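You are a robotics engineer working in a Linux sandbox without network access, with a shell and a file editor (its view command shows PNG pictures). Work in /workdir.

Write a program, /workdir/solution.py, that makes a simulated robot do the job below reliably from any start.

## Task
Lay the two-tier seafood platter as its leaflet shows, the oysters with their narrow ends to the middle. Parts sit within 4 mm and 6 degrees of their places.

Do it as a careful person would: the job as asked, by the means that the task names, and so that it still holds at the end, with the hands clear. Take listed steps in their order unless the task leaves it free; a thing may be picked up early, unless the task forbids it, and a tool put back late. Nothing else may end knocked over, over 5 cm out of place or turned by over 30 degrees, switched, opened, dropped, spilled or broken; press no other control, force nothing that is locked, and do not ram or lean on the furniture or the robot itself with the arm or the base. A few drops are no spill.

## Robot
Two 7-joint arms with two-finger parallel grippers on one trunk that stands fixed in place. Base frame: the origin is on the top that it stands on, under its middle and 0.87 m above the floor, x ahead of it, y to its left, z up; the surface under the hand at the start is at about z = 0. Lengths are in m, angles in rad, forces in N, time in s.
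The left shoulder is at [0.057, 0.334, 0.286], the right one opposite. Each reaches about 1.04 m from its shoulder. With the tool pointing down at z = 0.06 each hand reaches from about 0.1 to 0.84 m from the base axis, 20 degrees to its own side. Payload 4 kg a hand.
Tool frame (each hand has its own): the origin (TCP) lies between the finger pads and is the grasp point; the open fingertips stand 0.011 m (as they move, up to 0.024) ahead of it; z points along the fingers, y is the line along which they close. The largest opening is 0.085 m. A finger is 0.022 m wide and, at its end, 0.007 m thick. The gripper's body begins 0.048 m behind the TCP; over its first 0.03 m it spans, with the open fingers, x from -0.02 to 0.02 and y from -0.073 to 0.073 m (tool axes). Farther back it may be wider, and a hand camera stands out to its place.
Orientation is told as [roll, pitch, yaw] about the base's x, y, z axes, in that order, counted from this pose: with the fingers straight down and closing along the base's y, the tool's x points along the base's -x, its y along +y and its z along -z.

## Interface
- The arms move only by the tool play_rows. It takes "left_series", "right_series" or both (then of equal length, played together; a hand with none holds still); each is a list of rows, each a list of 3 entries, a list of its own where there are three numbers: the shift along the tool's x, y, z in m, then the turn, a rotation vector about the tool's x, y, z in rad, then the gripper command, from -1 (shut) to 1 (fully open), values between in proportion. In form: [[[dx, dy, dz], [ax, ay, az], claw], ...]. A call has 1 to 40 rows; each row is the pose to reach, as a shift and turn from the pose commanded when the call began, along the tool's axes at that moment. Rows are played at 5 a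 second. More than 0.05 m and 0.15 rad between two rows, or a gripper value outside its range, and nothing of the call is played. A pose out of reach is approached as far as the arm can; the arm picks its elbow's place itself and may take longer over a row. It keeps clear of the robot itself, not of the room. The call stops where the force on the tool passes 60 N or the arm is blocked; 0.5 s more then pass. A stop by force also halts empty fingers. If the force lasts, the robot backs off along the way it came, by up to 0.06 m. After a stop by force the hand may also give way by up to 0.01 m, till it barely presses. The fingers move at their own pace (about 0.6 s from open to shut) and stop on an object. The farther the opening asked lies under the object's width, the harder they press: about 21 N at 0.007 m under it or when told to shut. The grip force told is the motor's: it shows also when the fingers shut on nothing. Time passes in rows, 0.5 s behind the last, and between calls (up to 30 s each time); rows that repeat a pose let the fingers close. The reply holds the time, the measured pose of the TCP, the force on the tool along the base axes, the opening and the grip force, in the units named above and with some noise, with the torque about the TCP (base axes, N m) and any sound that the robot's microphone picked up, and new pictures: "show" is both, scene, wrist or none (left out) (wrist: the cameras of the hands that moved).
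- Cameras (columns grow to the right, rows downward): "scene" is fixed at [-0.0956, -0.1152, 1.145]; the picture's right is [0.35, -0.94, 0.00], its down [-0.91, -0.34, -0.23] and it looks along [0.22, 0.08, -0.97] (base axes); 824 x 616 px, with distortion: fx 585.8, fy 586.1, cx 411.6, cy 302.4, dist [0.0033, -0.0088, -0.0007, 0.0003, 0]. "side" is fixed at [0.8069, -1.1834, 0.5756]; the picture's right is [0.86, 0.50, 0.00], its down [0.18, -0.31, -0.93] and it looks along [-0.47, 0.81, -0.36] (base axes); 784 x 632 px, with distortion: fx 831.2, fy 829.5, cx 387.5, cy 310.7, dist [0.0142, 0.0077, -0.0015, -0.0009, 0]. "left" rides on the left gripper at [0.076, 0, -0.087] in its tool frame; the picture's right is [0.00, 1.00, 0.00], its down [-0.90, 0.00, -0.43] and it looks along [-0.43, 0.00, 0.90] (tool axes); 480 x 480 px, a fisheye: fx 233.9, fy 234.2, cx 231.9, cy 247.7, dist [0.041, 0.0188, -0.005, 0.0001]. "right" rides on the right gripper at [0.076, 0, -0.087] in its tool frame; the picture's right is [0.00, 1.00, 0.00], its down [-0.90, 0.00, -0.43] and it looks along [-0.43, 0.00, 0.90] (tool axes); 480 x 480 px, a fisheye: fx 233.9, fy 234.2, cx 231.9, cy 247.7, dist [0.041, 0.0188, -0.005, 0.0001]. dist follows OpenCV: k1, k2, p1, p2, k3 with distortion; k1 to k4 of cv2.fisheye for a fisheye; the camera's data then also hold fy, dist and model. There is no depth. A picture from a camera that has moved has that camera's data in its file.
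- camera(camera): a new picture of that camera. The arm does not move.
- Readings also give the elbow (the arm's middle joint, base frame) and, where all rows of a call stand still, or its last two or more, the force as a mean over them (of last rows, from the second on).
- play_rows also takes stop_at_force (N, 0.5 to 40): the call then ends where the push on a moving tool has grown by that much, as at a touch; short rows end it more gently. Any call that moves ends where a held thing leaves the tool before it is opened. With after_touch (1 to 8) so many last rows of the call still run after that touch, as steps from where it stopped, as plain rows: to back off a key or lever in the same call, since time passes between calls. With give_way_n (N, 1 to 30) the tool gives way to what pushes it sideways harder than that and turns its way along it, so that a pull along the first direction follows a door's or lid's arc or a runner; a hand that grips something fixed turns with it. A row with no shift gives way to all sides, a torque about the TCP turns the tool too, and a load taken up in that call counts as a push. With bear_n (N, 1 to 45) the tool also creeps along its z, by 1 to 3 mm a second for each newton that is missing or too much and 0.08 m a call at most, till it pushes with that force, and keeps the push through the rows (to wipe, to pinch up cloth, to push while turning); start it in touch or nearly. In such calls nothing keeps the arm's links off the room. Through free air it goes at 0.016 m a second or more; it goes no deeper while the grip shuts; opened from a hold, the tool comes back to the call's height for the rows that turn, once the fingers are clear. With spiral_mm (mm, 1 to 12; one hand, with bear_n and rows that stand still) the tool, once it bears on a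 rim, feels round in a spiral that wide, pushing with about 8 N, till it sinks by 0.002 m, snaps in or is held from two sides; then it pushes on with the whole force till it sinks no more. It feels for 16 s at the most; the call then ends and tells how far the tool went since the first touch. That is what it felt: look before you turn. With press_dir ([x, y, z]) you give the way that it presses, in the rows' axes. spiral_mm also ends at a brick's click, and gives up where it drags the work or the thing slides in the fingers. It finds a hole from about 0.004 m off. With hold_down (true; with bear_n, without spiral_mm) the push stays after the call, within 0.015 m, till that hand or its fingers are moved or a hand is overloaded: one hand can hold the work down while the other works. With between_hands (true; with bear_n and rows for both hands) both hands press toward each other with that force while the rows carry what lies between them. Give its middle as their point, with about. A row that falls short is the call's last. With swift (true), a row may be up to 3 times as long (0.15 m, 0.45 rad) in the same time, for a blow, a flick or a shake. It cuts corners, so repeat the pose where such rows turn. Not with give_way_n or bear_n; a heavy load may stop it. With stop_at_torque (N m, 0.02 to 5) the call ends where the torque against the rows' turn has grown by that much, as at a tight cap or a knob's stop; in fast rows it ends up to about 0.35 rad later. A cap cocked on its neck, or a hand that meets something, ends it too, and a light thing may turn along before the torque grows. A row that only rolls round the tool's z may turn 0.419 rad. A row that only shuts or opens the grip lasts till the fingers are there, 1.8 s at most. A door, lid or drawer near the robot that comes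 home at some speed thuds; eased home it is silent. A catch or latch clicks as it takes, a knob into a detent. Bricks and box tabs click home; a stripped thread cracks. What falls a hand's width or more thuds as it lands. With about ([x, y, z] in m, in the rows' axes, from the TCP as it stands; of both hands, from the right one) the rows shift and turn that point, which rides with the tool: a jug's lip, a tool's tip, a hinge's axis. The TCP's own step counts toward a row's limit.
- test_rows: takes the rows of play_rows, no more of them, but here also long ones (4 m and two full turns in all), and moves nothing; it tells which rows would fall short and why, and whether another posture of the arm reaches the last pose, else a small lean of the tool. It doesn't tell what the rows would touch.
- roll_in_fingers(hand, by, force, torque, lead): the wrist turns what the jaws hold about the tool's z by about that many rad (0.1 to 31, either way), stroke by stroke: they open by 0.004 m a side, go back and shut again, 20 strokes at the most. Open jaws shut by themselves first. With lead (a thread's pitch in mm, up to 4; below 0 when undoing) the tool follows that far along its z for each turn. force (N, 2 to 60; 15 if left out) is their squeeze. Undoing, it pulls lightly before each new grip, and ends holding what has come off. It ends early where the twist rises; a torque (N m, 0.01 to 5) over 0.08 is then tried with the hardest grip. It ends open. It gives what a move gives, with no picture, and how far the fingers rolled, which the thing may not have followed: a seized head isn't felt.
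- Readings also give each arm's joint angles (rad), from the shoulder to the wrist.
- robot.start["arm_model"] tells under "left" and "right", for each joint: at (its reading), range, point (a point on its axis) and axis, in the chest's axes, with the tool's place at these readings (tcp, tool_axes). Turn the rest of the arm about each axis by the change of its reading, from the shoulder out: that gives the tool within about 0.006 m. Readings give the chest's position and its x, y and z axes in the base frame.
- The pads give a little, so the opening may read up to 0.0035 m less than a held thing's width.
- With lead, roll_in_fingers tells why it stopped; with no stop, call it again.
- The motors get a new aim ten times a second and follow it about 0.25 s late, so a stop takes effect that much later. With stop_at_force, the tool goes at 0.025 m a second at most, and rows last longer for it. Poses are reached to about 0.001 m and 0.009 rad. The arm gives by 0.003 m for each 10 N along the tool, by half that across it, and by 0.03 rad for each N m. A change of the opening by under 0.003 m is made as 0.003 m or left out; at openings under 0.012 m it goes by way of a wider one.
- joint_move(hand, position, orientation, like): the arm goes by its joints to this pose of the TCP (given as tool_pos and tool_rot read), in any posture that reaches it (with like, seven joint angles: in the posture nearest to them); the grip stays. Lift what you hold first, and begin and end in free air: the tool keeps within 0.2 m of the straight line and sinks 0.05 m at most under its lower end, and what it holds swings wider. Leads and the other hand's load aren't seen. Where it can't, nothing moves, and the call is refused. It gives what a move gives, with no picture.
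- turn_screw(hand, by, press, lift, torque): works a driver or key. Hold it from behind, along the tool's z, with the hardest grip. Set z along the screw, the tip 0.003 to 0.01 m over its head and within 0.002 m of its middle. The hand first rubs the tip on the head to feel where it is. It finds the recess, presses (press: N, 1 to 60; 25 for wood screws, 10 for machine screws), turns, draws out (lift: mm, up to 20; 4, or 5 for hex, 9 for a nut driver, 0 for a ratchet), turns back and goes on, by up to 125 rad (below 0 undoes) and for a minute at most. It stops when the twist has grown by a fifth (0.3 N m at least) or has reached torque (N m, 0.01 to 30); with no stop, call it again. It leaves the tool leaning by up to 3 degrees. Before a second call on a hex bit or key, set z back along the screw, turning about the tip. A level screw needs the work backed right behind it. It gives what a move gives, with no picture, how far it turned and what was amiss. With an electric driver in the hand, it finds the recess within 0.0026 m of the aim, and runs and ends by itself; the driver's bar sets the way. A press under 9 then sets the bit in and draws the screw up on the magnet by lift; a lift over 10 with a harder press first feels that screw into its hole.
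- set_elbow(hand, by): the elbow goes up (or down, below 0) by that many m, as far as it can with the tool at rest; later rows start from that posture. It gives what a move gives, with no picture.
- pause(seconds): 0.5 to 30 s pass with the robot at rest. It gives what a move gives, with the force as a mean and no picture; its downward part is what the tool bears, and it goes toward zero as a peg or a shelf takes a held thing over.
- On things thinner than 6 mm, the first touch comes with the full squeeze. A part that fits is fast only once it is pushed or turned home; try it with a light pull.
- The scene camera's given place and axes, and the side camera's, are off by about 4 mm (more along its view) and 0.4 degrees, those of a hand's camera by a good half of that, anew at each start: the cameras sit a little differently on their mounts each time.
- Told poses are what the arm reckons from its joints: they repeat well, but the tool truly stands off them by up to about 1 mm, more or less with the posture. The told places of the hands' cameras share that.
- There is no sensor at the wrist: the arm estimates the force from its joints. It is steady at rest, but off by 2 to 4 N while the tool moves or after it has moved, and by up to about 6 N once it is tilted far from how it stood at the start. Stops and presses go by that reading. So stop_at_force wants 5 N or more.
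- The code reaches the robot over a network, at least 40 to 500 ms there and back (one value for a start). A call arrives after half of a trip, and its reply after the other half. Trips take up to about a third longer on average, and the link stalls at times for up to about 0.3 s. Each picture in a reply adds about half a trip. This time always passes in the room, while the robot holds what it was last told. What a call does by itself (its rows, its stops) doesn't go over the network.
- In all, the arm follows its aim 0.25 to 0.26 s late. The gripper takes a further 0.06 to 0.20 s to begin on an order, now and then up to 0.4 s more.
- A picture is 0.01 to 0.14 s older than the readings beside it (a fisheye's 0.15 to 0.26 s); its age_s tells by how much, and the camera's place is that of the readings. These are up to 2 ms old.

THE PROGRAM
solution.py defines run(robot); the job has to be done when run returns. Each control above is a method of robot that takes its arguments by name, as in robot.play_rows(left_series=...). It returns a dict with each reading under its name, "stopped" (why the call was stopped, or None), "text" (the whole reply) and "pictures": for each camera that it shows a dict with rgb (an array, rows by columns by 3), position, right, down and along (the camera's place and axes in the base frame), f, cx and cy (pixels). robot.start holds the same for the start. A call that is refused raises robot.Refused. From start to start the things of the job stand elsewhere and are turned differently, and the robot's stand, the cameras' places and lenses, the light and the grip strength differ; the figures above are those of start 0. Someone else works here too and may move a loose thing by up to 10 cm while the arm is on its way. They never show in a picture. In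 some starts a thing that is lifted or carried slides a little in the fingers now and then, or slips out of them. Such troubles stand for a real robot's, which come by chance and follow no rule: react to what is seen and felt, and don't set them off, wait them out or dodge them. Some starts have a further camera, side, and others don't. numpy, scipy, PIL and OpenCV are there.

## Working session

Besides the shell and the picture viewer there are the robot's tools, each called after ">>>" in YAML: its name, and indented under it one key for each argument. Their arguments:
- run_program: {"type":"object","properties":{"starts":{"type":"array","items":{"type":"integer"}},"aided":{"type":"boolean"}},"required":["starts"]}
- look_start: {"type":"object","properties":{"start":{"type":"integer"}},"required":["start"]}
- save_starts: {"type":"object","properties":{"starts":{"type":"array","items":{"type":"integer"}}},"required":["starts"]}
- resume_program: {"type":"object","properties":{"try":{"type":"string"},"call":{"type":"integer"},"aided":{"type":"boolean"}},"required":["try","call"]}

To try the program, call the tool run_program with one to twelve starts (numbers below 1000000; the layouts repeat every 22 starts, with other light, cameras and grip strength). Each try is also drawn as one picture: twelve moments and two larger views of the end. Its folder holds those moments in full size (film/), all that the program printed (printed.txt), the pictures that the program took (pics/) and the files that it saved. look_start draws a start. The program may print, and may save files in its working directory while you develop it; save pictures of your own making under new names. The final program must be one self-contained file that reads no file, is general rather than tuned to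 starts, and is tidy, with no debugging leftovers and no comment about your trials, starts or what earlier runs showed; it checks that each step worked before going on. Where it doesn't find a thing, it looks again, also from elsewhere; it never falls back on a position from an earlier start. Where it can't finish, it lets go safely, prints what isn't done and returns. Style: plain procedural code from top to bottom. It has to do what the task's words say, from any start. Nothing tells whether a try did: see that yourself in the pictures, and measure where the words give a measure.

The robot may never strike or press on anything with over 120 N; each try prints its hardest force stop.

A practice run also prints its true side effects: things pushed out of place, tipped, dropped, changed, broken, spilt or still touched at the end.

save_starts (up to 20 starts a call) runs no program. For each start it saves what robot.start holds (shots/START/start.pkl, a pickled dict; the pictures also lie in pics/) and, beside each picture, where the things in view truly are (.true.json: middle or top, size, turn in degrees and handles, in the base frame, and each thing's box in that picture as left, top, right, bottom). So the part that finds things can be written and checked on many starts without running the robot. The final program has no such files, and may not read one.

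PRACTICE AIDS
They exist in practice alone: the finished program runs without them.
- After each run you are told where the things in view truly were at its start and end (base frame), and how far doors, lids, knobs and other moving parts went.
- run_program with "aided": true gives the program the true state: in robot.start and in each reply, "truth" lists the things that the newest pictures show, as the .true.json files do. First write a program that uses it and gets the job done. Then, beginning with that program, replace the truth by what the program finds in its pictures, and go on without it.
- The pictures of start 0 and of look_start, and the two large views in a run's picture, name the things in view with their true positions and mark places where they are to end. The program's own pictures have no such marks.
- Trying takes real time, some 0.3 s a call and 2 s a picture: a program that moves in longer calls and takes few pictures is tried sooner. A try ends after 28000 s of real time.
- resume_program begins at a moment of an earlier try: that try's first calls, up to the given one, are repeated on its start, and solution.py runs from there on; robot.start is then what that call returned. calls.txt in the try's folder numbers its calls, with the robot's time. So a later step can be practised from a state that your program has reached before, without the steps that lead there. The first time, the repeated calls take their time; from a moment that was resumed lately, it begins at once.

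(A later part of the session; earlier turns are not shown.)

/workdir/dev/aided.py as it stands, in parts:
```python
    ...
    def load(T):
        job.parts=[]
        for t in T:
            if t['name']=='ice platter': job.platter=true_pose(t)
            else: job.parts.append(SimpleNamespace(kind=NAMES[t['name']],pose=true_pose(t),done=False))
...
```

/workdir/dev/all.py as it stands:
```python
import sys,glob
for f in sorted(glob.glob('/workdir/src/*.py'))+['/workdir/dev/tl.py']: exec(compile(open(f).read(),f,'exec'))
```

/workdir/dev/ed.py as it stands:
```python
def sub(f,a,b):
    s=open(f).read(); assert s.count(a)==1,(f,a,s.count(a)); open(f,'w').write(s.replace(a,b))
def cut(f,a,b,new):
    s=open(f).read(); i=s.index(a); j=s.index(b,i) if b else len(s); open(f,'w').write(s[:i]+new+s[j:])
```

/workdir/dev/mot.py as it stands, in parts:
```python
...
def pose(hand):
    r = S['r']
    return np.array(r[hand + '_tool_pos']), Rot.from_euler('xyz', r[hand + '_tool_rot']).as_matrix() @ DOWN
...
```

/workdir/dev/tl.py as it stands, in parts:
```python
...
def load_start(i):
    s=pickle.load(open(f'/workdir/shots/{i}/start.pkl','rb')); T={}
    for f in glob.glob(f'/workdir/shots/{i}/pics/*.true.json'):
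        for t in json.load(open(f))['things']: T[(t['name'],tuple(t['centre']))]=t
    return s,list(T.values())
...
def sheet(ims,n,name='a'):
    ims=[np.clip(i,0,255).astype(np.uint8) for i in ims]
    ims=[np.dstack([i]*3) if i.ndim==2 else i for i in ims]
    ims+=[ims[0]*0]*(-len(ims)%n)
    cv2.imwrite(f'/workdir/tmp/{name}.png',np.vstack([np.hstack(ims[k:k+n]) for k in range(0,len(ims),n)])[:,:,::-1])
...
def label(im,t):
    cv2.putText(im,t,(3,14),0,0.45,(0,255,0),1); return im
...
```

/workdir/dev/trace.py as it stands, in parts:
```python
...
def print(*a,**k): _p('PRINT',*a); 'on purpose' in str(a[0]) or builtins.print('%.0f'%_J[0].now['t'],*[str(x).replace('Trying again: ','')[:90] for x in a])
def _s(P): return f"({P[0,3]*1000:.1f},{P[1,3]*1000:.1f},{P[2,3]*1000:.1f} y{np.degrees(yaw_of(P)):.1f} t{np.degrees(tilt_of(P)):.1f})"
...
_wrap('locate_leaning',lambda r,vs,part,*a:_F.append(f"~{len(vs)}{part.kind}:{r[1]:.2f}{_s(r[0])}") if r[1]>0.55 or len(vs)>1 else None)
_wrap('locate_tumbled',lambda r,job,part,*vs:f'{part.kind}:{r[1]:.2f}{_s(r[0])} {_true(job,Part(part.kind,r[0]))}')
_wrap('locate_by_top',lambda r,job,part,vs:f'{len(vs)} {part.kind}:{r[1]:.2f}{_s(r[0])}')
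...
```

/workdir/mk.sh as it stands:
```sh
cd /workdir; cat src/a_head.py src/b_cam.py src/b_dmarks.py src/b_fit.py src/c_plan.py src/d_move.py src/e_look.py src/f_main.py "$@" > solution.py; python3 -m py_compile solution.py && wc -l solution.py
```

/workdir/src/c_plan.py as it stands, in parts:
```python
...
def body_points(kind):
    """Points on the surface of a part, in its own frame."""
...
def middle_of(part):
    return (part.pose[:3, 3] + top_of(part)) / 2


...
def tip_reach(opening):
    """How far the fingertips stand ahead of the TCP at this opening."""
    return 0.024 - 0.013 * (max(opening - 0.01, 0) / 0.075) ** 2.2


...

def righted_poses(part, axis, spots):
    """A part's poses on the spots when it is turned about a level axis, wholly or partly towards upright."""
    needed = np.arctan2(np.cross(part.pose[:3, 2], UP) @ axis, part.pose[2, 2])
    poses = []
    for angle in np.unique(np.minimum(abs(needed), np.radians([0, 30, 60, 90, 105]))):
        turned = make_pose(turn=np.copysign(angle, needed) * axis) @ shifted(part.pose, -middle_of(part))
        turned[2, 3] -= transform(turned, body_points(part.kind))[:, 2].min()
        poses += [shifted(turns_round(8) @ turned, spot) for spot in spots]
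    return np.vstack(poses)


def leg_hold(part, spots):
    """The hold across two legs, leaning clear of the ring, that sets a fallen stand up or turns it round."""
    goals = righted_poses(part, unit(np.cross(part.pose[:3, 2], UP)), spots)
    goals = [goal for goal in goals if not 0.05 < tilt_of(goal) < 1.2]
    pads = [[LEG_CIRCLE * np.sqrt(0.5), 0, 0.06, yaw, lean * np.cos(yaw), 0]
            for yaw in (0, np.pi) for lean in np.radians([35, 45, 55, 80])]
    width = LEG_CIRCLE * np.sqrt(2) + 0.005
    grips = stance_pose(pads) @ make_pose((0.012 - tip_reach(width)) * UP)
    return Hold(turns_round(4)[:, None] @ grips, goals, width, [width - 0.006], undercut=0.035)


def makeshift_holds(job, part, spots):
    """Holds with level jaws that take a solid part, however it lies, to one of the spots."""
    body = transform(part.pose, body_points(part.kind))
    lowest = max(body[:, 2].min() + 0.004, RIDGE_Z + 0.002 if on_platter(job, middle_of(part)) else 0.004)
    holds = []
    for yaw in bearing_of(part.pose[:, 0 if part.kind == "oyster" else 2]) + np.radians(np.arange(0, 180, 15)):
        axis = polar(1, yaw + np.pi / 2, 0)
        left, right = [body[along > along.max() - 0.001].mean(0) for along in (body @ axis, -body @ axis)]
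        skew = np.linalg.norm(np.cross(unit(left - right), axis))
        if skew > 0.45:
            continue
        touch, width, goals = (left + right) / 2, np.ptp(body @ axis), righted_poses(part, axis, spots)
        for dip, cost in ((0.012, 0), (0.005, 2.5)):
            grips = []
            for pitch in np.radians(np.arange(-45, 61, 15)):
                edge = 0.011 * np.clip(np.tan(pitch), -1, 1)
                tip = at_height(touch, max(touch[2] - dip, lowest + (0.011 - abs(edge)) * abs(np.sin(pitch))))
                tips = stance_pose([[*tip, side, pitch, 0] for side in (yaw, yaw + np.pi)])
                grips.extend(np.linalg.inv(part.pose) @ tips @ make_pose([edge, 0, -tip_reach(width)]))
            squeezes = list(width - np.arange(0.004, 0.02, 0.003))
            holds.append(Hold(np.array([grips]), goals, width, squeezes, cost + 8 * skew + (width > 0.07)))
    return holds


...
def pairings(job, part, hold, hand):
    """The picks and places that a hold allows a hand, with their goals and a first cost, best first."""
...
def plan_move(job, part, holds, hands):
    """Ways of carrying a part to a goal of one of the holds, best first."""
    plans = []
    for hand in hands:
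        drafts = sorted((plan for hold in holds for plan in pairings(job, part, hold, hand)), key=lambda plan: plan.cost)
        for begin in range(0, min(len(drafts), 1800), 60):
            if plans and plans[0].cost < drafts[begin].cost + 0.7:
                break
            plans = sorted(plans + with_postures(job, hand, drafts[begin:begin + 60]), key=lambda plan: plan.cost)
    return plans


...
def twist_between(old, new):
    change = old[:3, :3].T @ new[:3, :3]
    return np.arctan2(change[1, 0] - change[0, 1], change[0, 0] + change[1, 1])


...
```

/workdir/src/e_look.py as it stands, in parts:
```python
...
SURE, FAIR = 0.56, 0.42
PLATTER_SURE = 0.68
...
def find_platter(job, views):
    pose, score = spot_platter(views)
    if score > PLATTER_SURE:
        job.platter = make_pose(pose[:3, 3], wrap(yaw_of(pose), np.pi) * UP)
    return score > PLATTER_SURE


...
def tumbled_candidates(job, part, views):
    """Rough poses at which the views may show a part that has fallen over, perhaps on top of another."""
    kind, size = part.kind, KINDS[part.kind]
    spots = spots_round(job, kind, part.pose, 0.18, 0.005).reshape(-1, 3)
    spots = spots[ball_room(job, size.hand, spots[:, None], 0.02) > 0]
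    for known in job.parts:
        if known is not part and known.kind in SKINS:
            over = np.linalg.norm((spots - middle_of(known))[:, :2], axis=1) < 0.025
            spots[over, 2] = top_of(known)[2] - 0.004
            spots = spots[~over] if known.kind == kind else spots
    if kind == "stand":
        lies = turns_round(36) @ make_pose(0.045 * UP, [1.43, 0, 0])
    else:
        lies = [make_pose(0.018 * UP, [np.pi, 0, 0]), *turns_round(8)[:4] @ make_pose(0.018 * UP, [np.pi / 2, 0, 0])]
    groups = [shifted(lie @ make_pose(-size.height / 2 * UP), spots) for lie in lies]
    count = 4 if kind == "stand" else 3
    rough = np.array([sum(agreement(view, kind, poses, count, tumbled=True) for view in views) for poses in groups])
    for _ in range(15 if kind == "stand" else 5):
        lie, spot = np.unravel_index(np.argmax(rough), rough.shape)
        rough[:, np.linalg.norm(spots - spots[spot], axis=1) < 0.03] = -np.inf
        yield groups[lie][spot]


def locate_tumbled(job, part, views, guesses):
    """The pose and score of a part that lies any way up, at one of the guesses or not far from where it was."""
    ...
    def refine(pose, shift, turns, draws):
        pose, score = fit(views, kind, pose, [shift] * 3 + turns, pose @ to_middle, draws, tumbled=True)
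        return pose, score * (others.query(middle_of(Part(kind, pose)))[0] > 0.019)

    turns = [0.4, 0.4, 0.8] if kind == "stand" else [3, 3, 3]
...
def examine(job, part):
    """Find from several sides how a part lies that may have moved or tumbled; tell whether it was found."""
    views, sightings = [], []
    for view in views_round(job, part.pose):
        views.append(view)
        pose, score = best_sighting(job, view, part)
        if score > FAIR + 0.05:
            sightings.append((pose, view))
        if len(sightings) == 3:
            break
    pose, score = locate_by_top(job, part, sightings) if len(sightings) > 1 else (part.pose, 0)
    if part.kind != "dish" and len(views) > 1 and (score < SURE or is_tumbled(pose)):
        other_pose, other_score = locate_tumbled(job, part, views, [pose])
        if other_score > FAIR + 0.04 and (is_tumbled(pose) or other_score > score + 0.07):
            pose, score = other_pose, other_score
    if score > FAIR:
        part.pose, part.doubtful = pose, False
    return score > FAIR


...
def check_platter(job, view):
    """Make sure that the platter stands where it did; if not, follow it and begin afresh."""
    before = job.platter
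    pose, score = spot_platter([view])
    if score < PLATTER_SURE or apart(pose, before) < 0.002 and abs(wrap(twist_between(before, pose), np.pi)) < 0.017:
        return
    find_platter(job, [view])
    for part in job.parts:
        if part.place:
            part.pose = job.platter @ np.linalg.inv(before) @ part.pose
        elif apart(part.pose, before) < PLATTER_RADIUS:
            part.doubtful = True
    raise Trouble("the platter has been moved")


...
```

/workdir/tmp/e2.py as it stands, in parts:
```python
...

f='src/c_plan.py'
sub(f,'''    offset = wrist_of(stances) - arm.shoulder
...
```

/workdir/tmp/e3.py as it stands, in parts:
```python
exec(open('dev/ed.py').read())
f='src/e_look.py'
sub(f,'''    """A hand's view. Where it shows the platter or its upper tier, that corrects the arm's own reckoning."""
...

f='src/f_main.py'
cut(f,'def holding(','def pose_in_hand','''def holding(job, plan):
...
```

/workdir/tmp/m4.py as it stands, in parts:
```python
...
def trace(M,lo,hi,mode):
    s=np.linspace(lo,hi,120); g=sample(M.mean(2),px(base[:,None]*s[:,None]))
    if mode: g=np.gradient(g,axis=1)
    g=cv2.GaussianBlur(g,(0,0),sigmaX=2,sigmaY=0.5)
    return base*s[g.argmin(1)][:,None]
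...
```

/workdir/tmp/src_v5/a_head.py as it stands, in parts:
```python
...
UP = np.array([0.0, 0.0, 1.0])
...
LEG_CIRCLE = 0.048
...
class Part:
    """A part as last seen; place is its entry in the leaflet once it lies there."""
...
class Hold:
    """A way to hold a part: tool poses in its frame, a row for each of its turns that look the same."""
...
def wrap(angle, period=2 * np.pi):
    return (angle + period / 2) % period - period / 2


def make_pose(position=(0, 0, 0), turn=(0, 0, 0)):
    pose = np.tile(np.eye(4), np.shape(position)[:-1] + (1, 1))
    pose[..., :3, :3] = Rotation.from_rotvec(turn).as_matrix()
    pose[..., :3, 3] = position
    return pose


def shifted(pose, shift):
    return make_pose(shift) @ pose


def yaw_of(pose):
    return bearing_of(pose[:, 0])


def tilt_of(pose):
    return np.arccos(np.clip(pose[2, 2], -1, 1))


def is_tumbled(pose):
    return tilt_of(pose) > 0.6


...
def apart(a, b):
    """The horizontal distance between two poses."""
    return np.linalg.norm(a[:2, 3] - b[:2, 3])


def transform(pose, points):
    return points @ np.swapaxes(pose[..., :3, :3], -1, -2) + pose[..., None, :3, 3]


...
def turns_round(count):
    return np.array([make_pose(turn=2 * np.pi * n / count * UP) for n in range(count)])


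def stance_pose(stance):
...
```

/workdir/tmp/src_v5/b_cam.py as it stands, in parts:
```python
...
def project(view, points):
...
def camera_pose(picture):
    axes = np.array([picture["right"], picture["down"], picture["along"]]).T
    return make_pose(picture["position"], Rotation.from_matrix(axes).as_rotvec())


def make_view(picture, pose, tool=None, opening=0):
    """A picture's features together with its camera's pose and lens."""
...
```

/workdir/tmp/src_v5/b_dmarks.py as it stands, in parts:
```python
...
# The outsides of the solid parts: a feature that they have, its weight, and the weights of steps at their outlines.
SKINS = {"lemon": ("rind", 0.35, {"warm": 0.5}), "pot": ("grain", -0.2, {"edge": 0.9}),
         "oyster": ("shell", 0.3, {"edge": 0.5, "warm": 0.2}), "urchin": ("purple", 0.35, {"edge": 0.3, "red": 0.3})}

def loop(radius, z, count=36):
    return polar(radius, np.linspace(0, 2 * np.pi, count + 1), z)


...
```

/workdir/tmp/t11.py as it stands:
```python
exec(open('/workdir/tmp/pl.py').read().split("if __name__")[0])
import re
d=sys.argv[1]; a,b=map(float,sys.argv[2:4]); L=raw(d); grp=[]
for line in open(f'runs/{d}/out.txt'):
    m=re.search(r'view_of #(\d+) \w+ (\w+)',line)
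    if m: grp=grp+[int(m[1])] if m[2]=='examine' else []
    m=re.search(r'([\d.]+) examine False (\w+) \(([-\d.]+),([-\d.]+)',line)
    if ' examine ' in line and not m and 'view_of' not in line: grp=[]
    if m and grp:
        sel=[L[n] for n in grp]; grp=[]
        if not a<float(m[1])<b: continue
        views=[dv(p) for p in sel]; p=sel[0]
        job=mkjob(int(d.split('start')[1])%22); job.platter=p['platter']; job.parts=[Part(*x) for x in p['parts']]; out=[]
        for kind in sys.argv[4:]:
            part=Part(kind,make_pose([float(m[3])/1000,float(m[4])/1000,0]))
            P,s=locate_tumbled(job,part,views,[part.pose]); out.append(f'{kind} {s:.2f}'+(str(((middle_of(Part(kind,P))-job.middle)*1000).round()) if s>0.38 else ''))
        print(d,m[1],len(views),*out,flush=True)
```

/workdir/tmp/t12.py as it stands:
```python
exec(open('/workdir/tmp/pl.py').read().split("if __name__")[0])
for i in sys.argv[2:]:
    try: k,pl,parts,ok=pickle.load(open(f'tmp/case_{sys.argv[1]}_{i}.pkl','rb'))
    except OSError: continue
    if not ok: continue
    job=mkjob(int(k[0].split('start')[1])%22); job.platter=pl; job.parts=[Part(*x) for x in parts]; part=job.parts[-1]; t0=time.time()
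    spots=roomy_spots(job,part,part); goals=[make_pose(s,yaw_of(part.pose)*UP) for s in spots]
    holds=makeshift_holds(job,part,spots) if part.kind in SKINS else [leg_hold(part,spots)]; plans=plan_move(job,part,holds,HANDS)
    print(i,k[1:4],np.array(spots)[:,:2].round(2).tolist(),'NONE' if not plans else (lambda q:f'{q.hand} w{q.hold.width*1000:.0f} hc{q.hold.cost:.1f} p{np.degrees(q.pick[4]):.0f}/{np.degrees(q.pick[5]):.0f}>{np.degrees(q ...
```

```bash
cd /workdir && cat > tmp/e1.py <<'EOF'
exec(open('dev/ed.py').read())
sub('src/e_look.py','''    if score < PLATTER_SURE or apart(pose, before) < 0.002 and abs(wrap(twist_between(before, pose), np.pi)) < 0.017:
        return
    find_platter(job, [view])
''','''    twist = wrap(twist_between(before, pose), np.pi / 2) if score > PLATTER_SURE else 0
    if score < PLATTER_SURE or apart(pose, before) < 0.002 and abs(twist) < 0.022:
        return
    job.platter = make_pose(pose[:3, 3], (yaw_of(before) + twist) * UP)
''')
sub('src/e_look.py','''    twist = wrap(twist_between(before, pose), np.pi / 2) if score > PLATTER_SURE else 0
    if score < PLATTER_SURE or apart(pose, before) < 0.002 and abs(twist) < 0.022:
        return
''','''    if score < PLATTER_SURE:
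        return
    twist = wrap(twist_between(before, pose), np.pi / 2)
    if apart(pose, before) < 0.002 and abs(twist) < 0.022:
        return
''')
cut('src/c_plan.py','def righted_poses','def makeshift_holds','''def resting_poses(part, turns, spots):
    """A part's poses on the spots, facing any way, after each of the turns."""
    poses = []
    for turn in turns:
        turned = make_pose(turn=turn) @ shifted(part.pose, -middle_of(part))
        turned[2, 3] -= transform(turned, body_points(part.kind))[:, 2].min()
        poses += [shifted(turns_round(8) @ turned, spot) for spot in spots]
    return np.vstack(poses)


def righted_poses(part, axis, spots):
    """A part's poses on the spots when it is turned about a level axis, wholly or partly towards upright."""
    needed = np.arctan2(np.cross(part.pose[:3, 2], UP) @ axis, part.pose[2, 2])
    angles = np.unique(np.minimum(abs(needed), np.radians([0, 30, 60, 90, 105])))
    return resting_poses(part, np.outer(np.copysign(angles, needed), axis), spots)


def leg_hold(spots):
    """The hold across two legs, leaning clear of the ring, that sets a fallen stand up or on its side."""
    goals = resting_poses(Part("stand", np.eye(4)), [[0, 0, 0], [0, 1.41, 0]], spots)
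    pads = [[LEG_CIRCLE * np.sqrt(0.5), 0, z, yaw, np.radians(lean) * np.cos(yaw), 0] for yaw in (0, np.pi)
            for lean, z in ((35, 0.06), (45, 0.06), (55, 0.06), (80, 0.06), (125, 0.045), (135, 0.045))]
    width = LEG_CIRCLE * np.sqrt(2) + 0.005
    grips = stance_pose(pads) @ make_pose((0.012 - tip_reach(width)) * UP)
    return Hold(turns_round(4)[:, None] @ grips, goals, width, [width - 0.006], undercut=0.035)


''')
sub('src/f_main.py','leg_hold(part, spots)','leg_hold(spots)')
sub('tmp/t12.py','leg_hold(part,spots)','leg_hold(spots)')
EOF
python3 tmp/e1.py; ls tmp/case_*; export OMP_NUM_THREADS=1; python3 tmp/t12.py odd7 0 1 2 12 14
```

```text
tmp/case_odd6_1.pkl
tmp/case_odd6_10.pkl
tmp/case_odd6_14.pkl
tmp/case_odd6_16.pkl
tmp/case_odd6_17.pkl
tmp/case_odd6_18.pkl
tmp/case_odd6_19.pkl
tmp/case_odd6_21.pkl
tmp/case_odd6_25.pkl
tmp/case_odd6_26.pkl
tmp/case_odd6_27.pkl
tmp/case_odd6_3.pkl
tmp/case_odd6_31.pkl
tmp/case_odd6_32.pkl
tmp/case_odd6_4.pkl
tmp/case_odd6_5.pkl
tmp/case_odd6_7.pkl
tmp/case_odd_0.pkl
tmp/case_odd_1.pkl
tmp/case_odd_10.pkl
tmp/case_odd_11.pkl
tmp/case_odd_12.pkl
tmp/case_odd_13.pkl
tmp/case_odd_14.pkl
tmp/case_odd_15.pkl
tmp/case_odd_16.pkl
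tmp/case_odd_17.pkl
tmp/case_odd_18.pkl
tmp/case_odd_19.pkl
tmp/case_odd_2.pkl
tmp/case_odd_20.pkl
tmp/case_odd_21.pkl
tmp/case_odd_22.pkl
tmp/case_odd_23.pkl
tmp/case_odd_24.pkl
tmp/case_odd_25.pkl
tmp/case_odd_26.pkl
tmp/case_odd_27.pkl
tmp/case_odd_28.pkl
tmp/case_odd_29.pkl
tmp/case_odd_3.pkl
tmp/case_odd_30.pkl
tmp/case_odd_31.pkl
tmp/case_odd_32.pkl
tmp/case_odd_33.pkl
tmp/case_odd_4.pkl
tmp/case_odd_5.pkl
tmp/case_odd_6.pkl
tmp/case_odd_7.pkl
tmp/case_odd_8.pkl
tmp/case_odd_9.pkl
```

```bash
cd /workdir && export OMP_NUM_THREADS=1; (python3 tmp/t9.py odd7 0 1 2 12 14; python3 tmp/t12.py odd7 0 1 2 12 14) > tmp/o1.txt 2>&1 & python3 tmp/t9.py odd7 3 4 5 6 13 7 8 9 10 11 > tmp/o2.txt 2>&1; wait; cat tmp/o1.txt tmp/o2.txt
```

```text
0 stand true 180 -86.0 False T0.29 fit 0 0 [ 43. -36.   0.] 23s
1 stand true 180 -86.0 True T0.47 fit 81 -5 [ -30. -162.  -20.] 14s
2 stand true 80 -22.0 True T0.65 fit 80 68 [-0. -0. -1.] 20s
12 stand true 80 -100.0 True T0.71 fit 80 80 [ 1. -0. -0.] 22s
14 stand true 80 11.0 True T0.64 fit 80 102 [0. 0. 1.] 18s
1 ('stand', (0.157, -0.24, 0.05), 180) [[0.33, -0.4], [0.31, -0.33], [0.4, -0.39]] NONE 0s
2 ('stand', (0.342, -0.486, 0.044), 80) [[0.31, -0.47], [0.38, -0.46], [0.32, -0.4]] right w73 hc0.0 p-25/0>55 tilt0 cost 2.6 0s
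12 ('stand', (0.332, -0.172, 0.044), 80) [[0.31, -0.21], [0.25, -0.17], [0.18, -0.11]] right w73 hc0.0 p45/1>-35 tilt0 cost 2.4 0s
14 ('stand', (0.275, -0.595, 0.044), 80) [[0.23, -0.6], [0.3, -0.6], [0.26, -0.53]] right w73 hc0.0 p45/1>-35 tilt0 cost 2.6 0s
3 pot true 88 -27.0 True top3:0.81 fit 26 -12 [10. 25. -1.] 2s
4 pot true 88 -27.0 True top2:0.95 T0.47 fit 88 -27 [-1.  1. -0.] 9s
5 pot true 88 -27.0 True T0.52 fit 85 152 [-1.  1.  2.] 8s
6 pot true 88 -27.0 False T0.36 fit 0 0 [ 43. -36.  -8.] 8s
13 pot true 88 160.0 False T0.32 fit 0 0 [ 43. -36.  -8.] 8s
7 oyster true 45 -46.0 True top2:0.52 T0.61 fit 45 -47 [ 1. -1. -1.] 29s
8 oyster true 78 -20.0 False T0.45 fit 0 0 [ 43. -36.  -6.] 26s
9 oyster true 78 -20.0 False T0.42 fit 0 0 [ 43. -36.  -6.] 24s
10 oyster true 78 -20.0 False T0.43 fit 0 0 [ 43. -36.  -6.] 24s
11 oyster true 40 -2.0 True top3:0.83 T0.79 fit 41 -1 [0. 2. 0.] 22s
```

```bash
cd /workdir && grep -n "locate_tumbled\|locate_by_top\|DROP" runs/016_start110/out.txt | cut -c1-170 | tail -22; cat tmp/v10.py; python3 tmp/v10.py 60 0 3 6 13 8
```

```text
60: 200.4 PRINT DROP k4 lemon z0.08 went 58 r513 z0.014 tilt 0
70: 226.4 locate_by_top 3 lemon:0.85(200.0,-440.3,0.0 y3.6 t0.0)
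219: 657.0 PRINT DROP k4 oyster z0.09 went 70 r296 z0.024 tilt 30
233: 692.1 locate_by_top 3 oyster:0.79(403.8,338.5,15.7 y-13.4 t30.5)
254: 768.1 locate_by_top 3 oyster:0.84(512.1,487.5,4.0 y-13.2 t0.0)
285: 866.1 PRINT DROP k2 oyster z0.08 went 79 r447 z0.01 tilt 0
296: 896.6 locate_by_top 3 oyster:0.77(522.5,462.4,0.0 y-13.4 t0.0)
331: 994.5 PRINT DROP k4 stand z0.16 went 256 r350 z0.05 tilt 180
349:1039.5 locate_tumbled TRACEBUG TypeError('<lambda>() takes 4 positional arguments but 5 were given')
392:1167.6 locate_tumbled TRACEBUG TypeError('<lambda>() takes 4 positional arguments but 5 were given')
399:1241.6 locate_tumbled TRACEBUG TypeError('<lambda>() takes 4 positional arguments but 5 were given')
exec(open('/workdir/dev/all.py').read())
D=list(pickle.load(open('tmp/odd7.pkl','rb')).items()); ims=[]
for i in map(int,sys.argv[2:]):
    k,ps=D[i]
    row=[label(crop(dv(p),k[2],int(sys.argv[1]),230)[0],f"{i} #{p['n']}") for p in ps]
    ims+=row+[row[0]*0]*(6-len(row))
sheet(ims,6)
```

View /workdir/tmp/a.png

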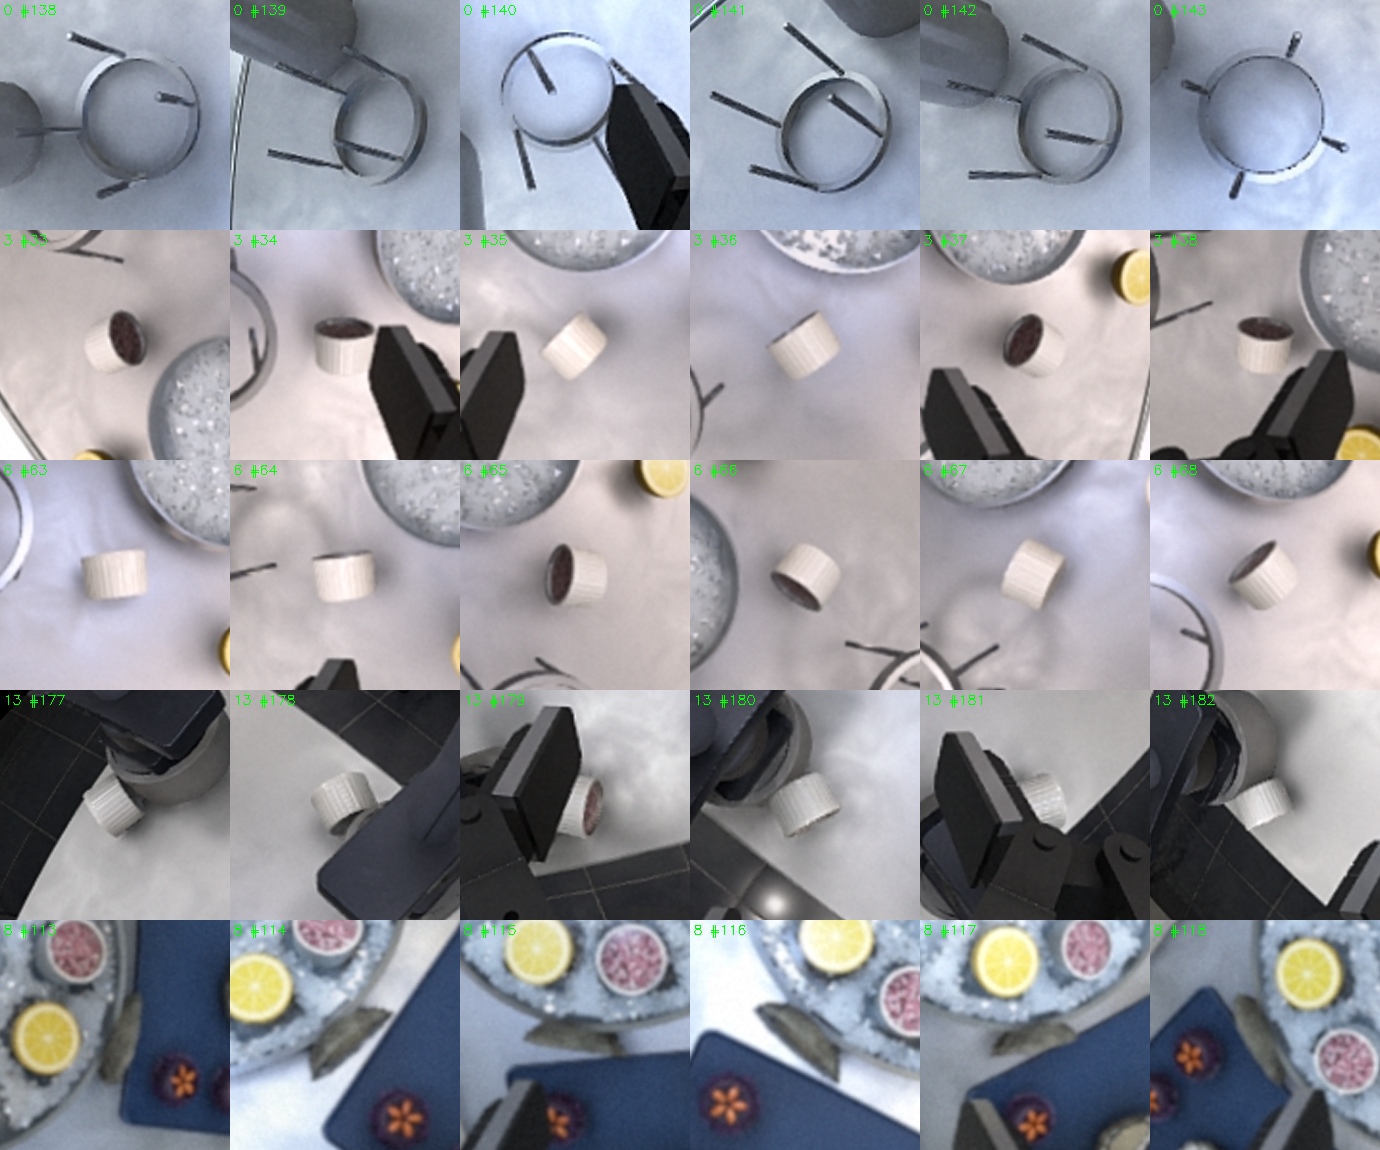

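```bash
cd /workdir && cat > tmp/e2.py <<'EOF'
exec(open('dev/ed.py').read())
cut('src/b_dmarks.py','SKINS = {','\n\ndef loop','''SKINS = {"lemon": ("rind", 0.35, {"warm": 0.5}), "pot": ("shell", 0.35, {"edge": 0.65, "warm": 0.2}),
         "oyster": ("shell", 0.42, {"edge": 0.47, "warm": 0.15}), "urchin": ("purple", 0.35, {"edge": 0.3, "red": 0.3})}
''')
sub('src/e_look.py','''        return pose, score * (others.query(middle_of(Part(kind, pose)))[0] > 0.019)
''','''        gap = others.query(middle_of(Part(kind, pose)))[0]
        return pose, score * np.interp(gap, [0.018, 0.02, 0.04], [0, 0.8, 1])
''')
sub('src/e_look.py','''        lies = turns_round(36) @ make_pose(0.045 * UP, [1.43, 0, 0])
''','''        lies = [make_pose(0.05 * UP, [np.pi, 0, 0]), *turns_round(36) @ make_pose(0.045 * UP, [1.41, 0, 0])]
''')
sub('src/e_look.py','''    if part.kind != "dish" and len(views) > 1 and (score < SURE or is_tumbled(pose)):
        other_pose, other_score = locate_tumbled(job, part, views, [pose])
        if other_score > FAIR + 0.04 and (is_tumbled(pose) or other_score > score + 0.07):
            pose, score = other_pose, other_score
''','''    if part.kind != "dish" and len(views) > 1 and (score < SURE or tilt_of(pose) > 0.3):
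        other_pose, other_score = locate_tumbled(job, part, views, [pose])
        if other_score > FAIR + 0.02 and (is_tumbled(pose) or is_tumbled(other_pose) and tilt_of(pose) > 0.3 or other_score > score + 0.07):
            pose, score = other_pose, other_score
''')
EOF
python3 tmp/e2.py; python3 - <<'EOF'
import pickle
for n in('odd','odd6','odd7'):
    D=list(pickle.load(open(f'/workdir/tmp/{n}.pkl','rb')).items())
    print(n,' '.join(f'{i}:{k[1][:3]}{k[3]}/{len(s)}' for i,(k,s) in enumerate(D)))
EOF
export OMP_NUM_THREADS=1; (python3 tmp/t9.py odd7 0 1 2 8 9; python3 tmp/t12.py odd7 0 1 2) > tmp/o1.txt 2>&1 & python3 tmp/t9.py odd7 3 4 5 6 13 7  10 11 > tmp/o2.txt 2>&1; wait; cat tmp/o1.txt tmp/o2.txt
```

```text
odd 0:lem1/3 1:lem23/3 2:oys2/3 3:oys24/3 4:oys46/3 5:oys0/3 6:lem8/3 7:urc8/3 8:urc33/3 9:urc180/3 10:urc31/3 11:lem11/3 12:pot180/3 13:oys23/3 14:oys23/3 15:oys41/3 16:oys29/3 17:urc29/3 18:urc180/3 19:lem161/3 20:lem72/3 21:lem91/3 22:pot0/3 23:lem161/3 24:lem13/3 25:oys17/3 26:oys12/3 27:oys0/3 28:lem68/3 29:pot67/3 30:lem61/3 31:oys0/3 32:oys65/3 33:oys66/3
odd6 0:oys4/3 1:oys64/6 2:oys29/3 3:sta85/6 4:sta85/6 5:lem80/6 6:oys22/4 7:pot91/6 8:pot91/6 9:sta0/3 10:urc180/4 11:urc180/5 12:oys30/3 13:oys0/4 14:urc180/4 15:urc180/6 16:urc78/6 17:urc78/5 18:urc180/5 19:urc78/6 20:lem36/3 21:oys73/6 22:oys6/3 23:oys0/3 24:oys11/3 25:sta80/6 26:sta80/6 27:lem180/5 28:lem180/6 29:oys7/3 30:oys0/3 31:oys0/6 32:urc180/4
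odd7 0:sta180/6 1:sta180/4 2:sta80/6 3:pot88/6 4:pot88/6 5:pot88/6 6:pot88/6 7:oys45/6 8:oys78/6 9:oys78/6 10:oys78/6 11:oys40/4 12:sta80/6 13:pot88/6 14:sta80/6 15:urc180/5 16:urc78/5
0 stand true 180 -86.0 True T0.89 fit 180 4 [ 0. -0.  0.] 24s
1 stand true 180 -86.0 True T0.94 fit 180 4 [-0. -0.  0.] 15s
2 stand true 80 -22.0 True T0.65 fit 80 68 [-0. -1. -0.] 20s
8 oyster true 78 -20.0 True T0.46 fit 122 -15 [ 4. 10. -3.] 28s
9 oyster true 78 -20.0 True T0.45 fit 84 -26 [-2.  1. -6.] 26s
0 ('stand', (0.157, -0.24, 0.05), 180) [[0.27, -0.19], [0.34, -0.36], [0.2, -0.15]] right w73 hc0.0 p-45/-0>54 tilt81 cost 8.8 0s
1 ('stand', (0.157, -0.24, 0.05), 180) [[0.27, -0.19], [0.34, -0.36], [0.2, -0.15]] right w73 hc0.0 p-45/-0>54 tilt81 cost 8.8 0s
2 ('stand', (0.342, -0.486, 0.044), 80) [[0.31, -0.47], [0.38, -0.46], [0.32, -0.4]] right w73 hc0.0 p-25/0>55 tilt0 cost 2.6 0s
3 pot true 88 -27.0 True top3:0.81 T0.66 fit 87 154 [-2.  1. -0.] 11s
4 pot true 88 -27.0 True top2:0.95 T0.65 fit 87 -30 [-1.  1.  0.] 10s
5 pot true 88 -27.0 True T0.65 fit 85 -25 [-1.  1.  2.] 9s
6 pot true 88 -27.0 True T0.61 fit 86 -23 [-1.  1.  0.] 9s
13 pot true 88 160.0 False T0.36 fit 0 0 [ 43. -36.  -8.] 8s
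7 oyster true 45 -46.0 True top2:0.52 T0.65 fit 45 -48 [ 1. -1. -1.] 30s
10 oyster true 78 -20.0 True T0.44 fit 126 -20 [ 1. 11. -8.] 25s
11 oyster true 40 -2.0 True top3:0.83 T0.85 fit 42 -1 [0. 2. 0.] 23s
```

```bash
cd /workdir && export OMP_NUM_THREADS=1; (python3 tmp/t9.py odd 1 3 4 8 10 12 13 15 16 17 28 29 30 32 33) > tmp/o1.txt 2>&1 & python3 tmp/t9.py odd6 1 2 6 7 8 12 20 21 5 10 16 27 > tmp/o2.txt 2>&1; wait; cat tmp/o1.txt tmp/o2.txt
```

```text
1 lemon true 23 -23.0 True top3:0.79 T0.67 fit 20 -5 [-0.  1. -1.] 6s
3 oyster true 24 -30.0 True top2:0.69 T0.76 fit 28 -31 [-0.  1.  0.] 15s
4 oyster true 46 -22.0 True T0.70 fit 44 -23 [-1.  1. -1.] 14s
8 urchin true 33 -149.0 True top3:0.90 T0.84 fit 34 -1 [ 0.  1. -0.] 7s
10 urchin true 31 -85.0 True top3:0.92 T0.84 fit 31 -13 [-0.  1. -1.] 7s
12 pot true 180 -27.0 True T0.61 fit 178 -53 [-0.  1. -2.] 4s
13 oyster true 23 -30.0 True top2:0.81 T0.67 fit 26 -30 [-1. -1.  1.] 17s
15 oyster true 41 2.0 True T0.74 fit 42 2 [ 0.  1. -0.] 14s
16 oyster true 29 6.0 True top2:0.77 T0.75 fit 31 6 [-1.  1.  1.] 15s
17 urchin true 29 -139.0 True top3:0.79 T0.62 fit 166 -13 [-33.  30.  -3.] 7s
28 lemon true 68 -48.0 True T0.78 fit 68 91 [0. 0. 0.] 5s
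29 pot true 67 -69.0 True T0.77 fit 68 20 [-1.  0. -0.] 4s
30 lemon true 61 -64.0 True T0.75 fit 59 -134 [-1. -1.  2.] 5s
32 oyster true 65 -9.0 True T0.77 fit 65 -7 [ 0. -2.  1.] 13s
33 oyster true 66 -9.0 True T0.77 fit 66 -9 [-1. -1.  0.] 14s
1 oyster true 64 -26.0 True T0.79 fit 63 -26 [0. 1. 0.] 29s
2 oyster true 29 -45.0 True T0.76 fit 32 -45 [-0.  1. -0.] 16s
6 oyster true 22 53.0 True top3:0.63 fit 0 54 [ 1. -1. -4.] 6s
7 pot true 91 158.0 True T0.59 fit 92 -21 [-0.  1.  2.] 8s
8 pot true 91 158.0 True T0.58 fit 90 -20 [-1. -0.  0.] 8s
12 oyster true 30 -11.0 True top3:0.70 T0.85 fit 32 -11 [ 0. -0. -3.] 17s
20 lemon true 36 -102.0 True top3:0.72 T0.75 fit 33 4 [ 1.  1. -1.] 7s
21 oyster true 73 -16.0 True T0.48 fit 118 -15 [ 2.  9. -4.] 26s
5 lemon true 80 -140.0 True T0.71 fit 81 37 [0. 0. 0.] 11s
10 urchin true 180 -13.0 True T0.72 fit 175 -25 [0. 0. 1.] 8s
16 urchin true 78 -121.0 True top2:0.72 T0.70 fit 76 49 [ 1.  0. -1.] 13s
27 lemon true 180 157.0 True T0.77 fit 174 14 [-0.  1.  1.] 9s
```

```bash
cd /workdir && cat > tmp/e3.py <<'EOF'
exec(open('dev/ed.py').read())
cut('src/e_look.py','''    if part.kind != "dish" and len(views) > 1''','''    if score > FAIR:
        part.pose, part.doubtful''','''    askew = tilt_of(pose) > 0.3
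    if part.kind != "dish" and len(views) > 1 and (score < SURE or askew):
        lying, gain = locate_tumbled(job, part, views, [pose])
        if gain > (SURE if part.kind == "stand" else FAIR + 0.02) and (askew or gain > score + 0.07):
            pose, score = lying, gain
''')
sub('dev/trace.py',"lambda r,job,part,*vs:f'{part.kind}:{r[1]:.2f}{_s(r[0])} {_true","lambda r,job,part,*vs:f'{part.kind}:{r[1]:.2f}{_s(r[0])} {_true")
EOF
python3 tmp/e3.py; export OMP_NUM_THREADS=1; grep -c "examine False" runs/016_start11[0368]/out.txt; (timeout 500 python3 tmp/t11.py 016_start118 0 1300 pot oyster lemon urchin) > tmp/o1.txt 2>&1 & timeout 500 python3 tmp/t11.py 016_start116 0 1300 pot urchin lemon > tmp/o2.txt 2>&1; wait; cat tmp/o1.txt tmp/o2.txt
```

```text
runs/016_start110/out.txt:2
runs/016_start113/out.txt:11
runs/016_start116/out.txt:12
runs/016_start118/out.txt:22
016_start118 388.1 6 pot 0.23 oyster 0.19 lemon 0.17 urchin 0.11
016_start118 473.5 4 pot 0.29 oyster 0.32 lemon 0.15 urchin 0.13
016_start118 660.2 6 pot 0.33 oyster 0.28 lemon 0.00 urchin 0.09
016_start118 721.3 4 pot 0.30 oyster 0.19 lemon 0.00 urchin 0.11
016_start118 766.9 6 pot 0.42[ 280. -198.   13.] oyster 0.37 lemon 0.22 urchin 0.18
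016_start118 823.5 6 pot 0.25 oyster 0.22 lemon 0.17 urchin 0.10
016_start118 895.0 6 pot 0.25 oyster 0.35 lemon 0.18 urchin 0.12
016_start118 954.2 6 pot 0.00 oyster 0.00 lemon 0.33 urchin 0.22
016_start118 1027.4 4 pot 0.00 oyster 0.00 lemon 0.30 urchin 0.10
016_start118 1079.3 6 pot 0.00 oyster 0.00 lemon 0.30 urchin 0.12
016_start116 1228.1 6 pot 0.00 urchin 0.15 lemon 0.19
```

```bash
cd /workdir && ls shots | tr '\n' ' '; cat > tmp/v11.py <<'EOF'
exec(open('/workdir/dev/all.py').read())
ims=[]
for i in range(22):
    try: s,T=load_start(i)
    except Exception as e: print(i,e); continue
    p=s['pictures']['scene']; v=make_view(p,camera_pose(p)); c=[t for t in T if t['name']=='ice platter'][0]['centre']
    a=np.linspace(0.27,0,300)[:,None]; b=np.linspace(0.17,-0.17,340)[None,:]
    X=np.stack(np.broadcast_arrays(c[0]+0.19+a*0.5,c[1]+b,a*0.87),-1)
    im=cv2.remap(v.rgb,project(v,X).astype(np.float32),None,cv2.INTER_CUBIC); ims.append(label(im,str(i)))
sheet(ims,6)
EOF
python3 tmp/v11.py;  OMP_NUM_THREADS=1 python3 tmp/t9.py odd6 3 4 25 26
```

```text
0 1 10 11 12 13 14 15 16 17 18 19 2 20 21 3 4 5 6 7 8 9 3 stand true 85 -109.0 False T0.43 fit 0 0 [ 43. -36.   3.] 22s
4 stand true 85 -109.0 True T0.78 fit 85 71 [ 0. -1. -0.] 20s
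25 stand true 80 3.0 True T0.59 fit 80 3 [-1.  0.  0.] 21s
26 stand true 80 3.0 True T0.68 fit 80 4 [-0.  0.  0.] 21s
```

View /workdir/tmp/a.png

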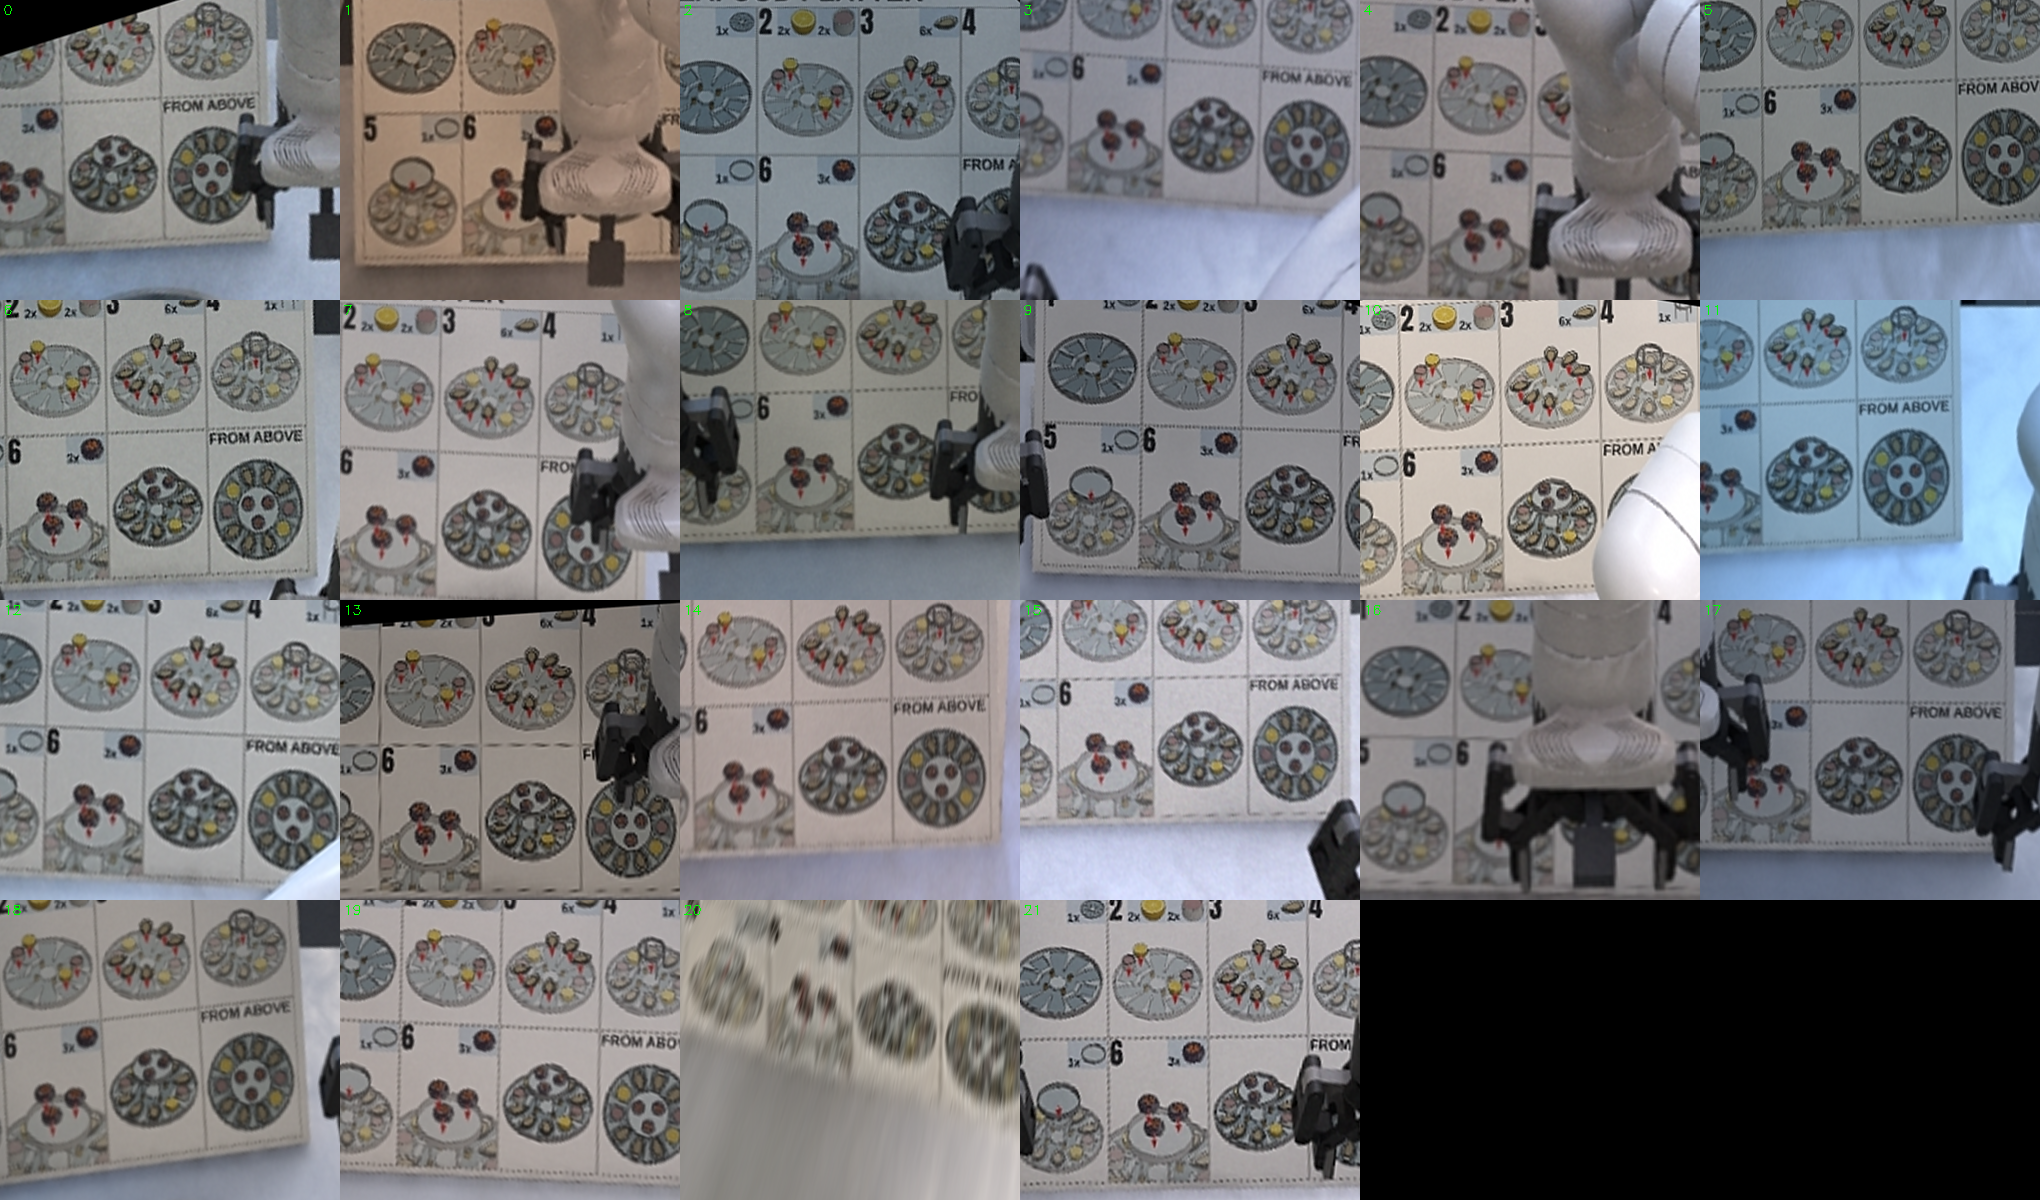

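```bash
cd /workdir && cat > tmp/e4.py <<'EOF'
exec(open('dev/ed.py').read())
sub('src/e_look.py','gain > (SURE if part.kind == "stand" else FAIR + 0.02) and','gain > FAIR + (0.1 if part.kind == "stand" else 0.02) and')
sub('src/b_dmarks.py','''SKINS = {"lemon": ("rind", 0.35, {"warm": 0.5}), "pot": ("shell", 0.35, {"edge": 0.65, "warm": 0.2}),
         "oyster": ("shell", 0.42, {"edge": 0.47, "warm": 0.15}), "urchin": ("purple", 0.35, {"edge": 0.3, "red": 0.3})}''','''SKINS = {"lemon": ("rind", 0.35, {"warm": 0.5}),
         "pot": ("shell", 0.35, {"edge": 0.65, "warm": 0.2}),
         "oyster": ("shell", 0.42, {"edge": 0.47, "warm": 0.15}),
         "urchin": ("purple", 0.35, {"edge": 0.3, "red": 0.3})}''')
sub('src/c_plan.py','''        drafts = sorted((plan for hold in holds for plan in pairings(job, part, hold, hand)), key=lambda plan: plan.cost)
''','''        drafts = [plan for hold in holds for plan in pairings(job, part, hold, hand)]
        drafts.sort(key=lambda plan: plan.cost)
''')
EOF
python3 tmp/e4.py; sh mk.sh; awk 'length>120{print FILENAME": "FNR": "length}' solution.py; cat > dev/unused.py <<'EOF'
import ast,re,collections
s=open('/workdir/solution.py').read(); t=ast.parse(s)
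c=collections.Counter(n.id for n in ast.walk(t) if isinstance(n,ast.Name) and isinstance(n.ctx,ast.Load))
for n in t.body:
    names=[n.name] if isinstance(n,(ast.FunctionDef,ast.ClassDef)) else [x.id for x in ast.walk(n) if isinstance(x,ast.Name) and isinstance(x.ctx,ast.Store)]
    for x in names:
        if not c[x]: print('unused',x)
    if isinstance(n,ast.FunctionDef):
        l=collections.Counter(x.id for x in ast.walk(n) if isinstance(x,ast.Name) and isinstance(x.ctx,ast.Load))
        for x in [a.arg for a in n.args.args]+[x.id for x in ast.walk(n) if isinstance(x,ast.Name) and isinstance(x.ctx,ast.Store)]:
            if not l[x] and x!='_': print('unused local',n.name,x)
import builtins
defined={x.id for x in ast.walk(t) if isinstance(x,ast.Name) and isinstance(x.ctx,ast.Store)}|{x.name for x in ast.walk(t) if isinstance(x,(ast.FunctionDef,ast.ClassDef,ast.ExceptHandler))}|{x.arg for x in ast.walk(t) if isinstance(x,ast.arg)}|{(x.asname or x.name) for x in ast.walk(t) if isinstance(x,ast.alias)}|set(dir(builtins))
print('undefined',set(c)-defined)
EOF
python3 dev/unused.py; export OMP_NUM_THREADS=1; (timeout 560 python3 dev/mock.py 0.06 0.003 5 > tmp/o1.txt 2>&1 &  timeout 560 python3 dev/mock.py 0.03 0.003 38 > tmp/o2.txt 2>&1; wait); tail -n 12 tmp/o1.txt tmp/o2.txt
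```

```text
1676 solution.py
unused run
undefined set()
==> tmp/o1.txt <==
Trying again: the part has slipped out
1203 ** drop oyster [0.336 0.305 0.004] 0.0
Trying again: the part has slipped out
1259 ** drop oyster [0.229 0.097 0.019] 0.4
Trying again: the part has slipped out
1359 ** move urchin [0.543 0.439 0.004]
1407 ** drop oyster [0.444 0.09  0.036] 3.141592653589793
1410 !! COLLISION left [ 0.449  0.091  0.042 -2.862  0.     0.   ]
Trying again: the part has slipped out
1493 ** move oyster [0.468 0.442 0.004]
The platter is laid.
== start 5 worst 0.00 calls 1045 pics 306 t 1943 cpu 136

==> tmp/o2.txt <==
110 ** drop pot [0.386 0.165 0.032] 0.8
113 !! COLLISION right [ 0.385  0.172  0.043  2.042  0.14  -0.   ]
Trying again: the part has slipped out
672 ** drop urchin [0.425 0.408 0.004] 0.0
Trying again: the part has slipped out
Trying again: the urchin is not where it was
The platter is laid.
== start 16 worst 0.00 calls 449 pics 138 t 834 cpu 32
```

```bash
cd /workdir && rm -rf tmp/src_v6 && cp -r src tmp/src_v6 && md5sum solution.py
```

```text
220f1d1b3337297f959af5585c6850fd  solution.py
```

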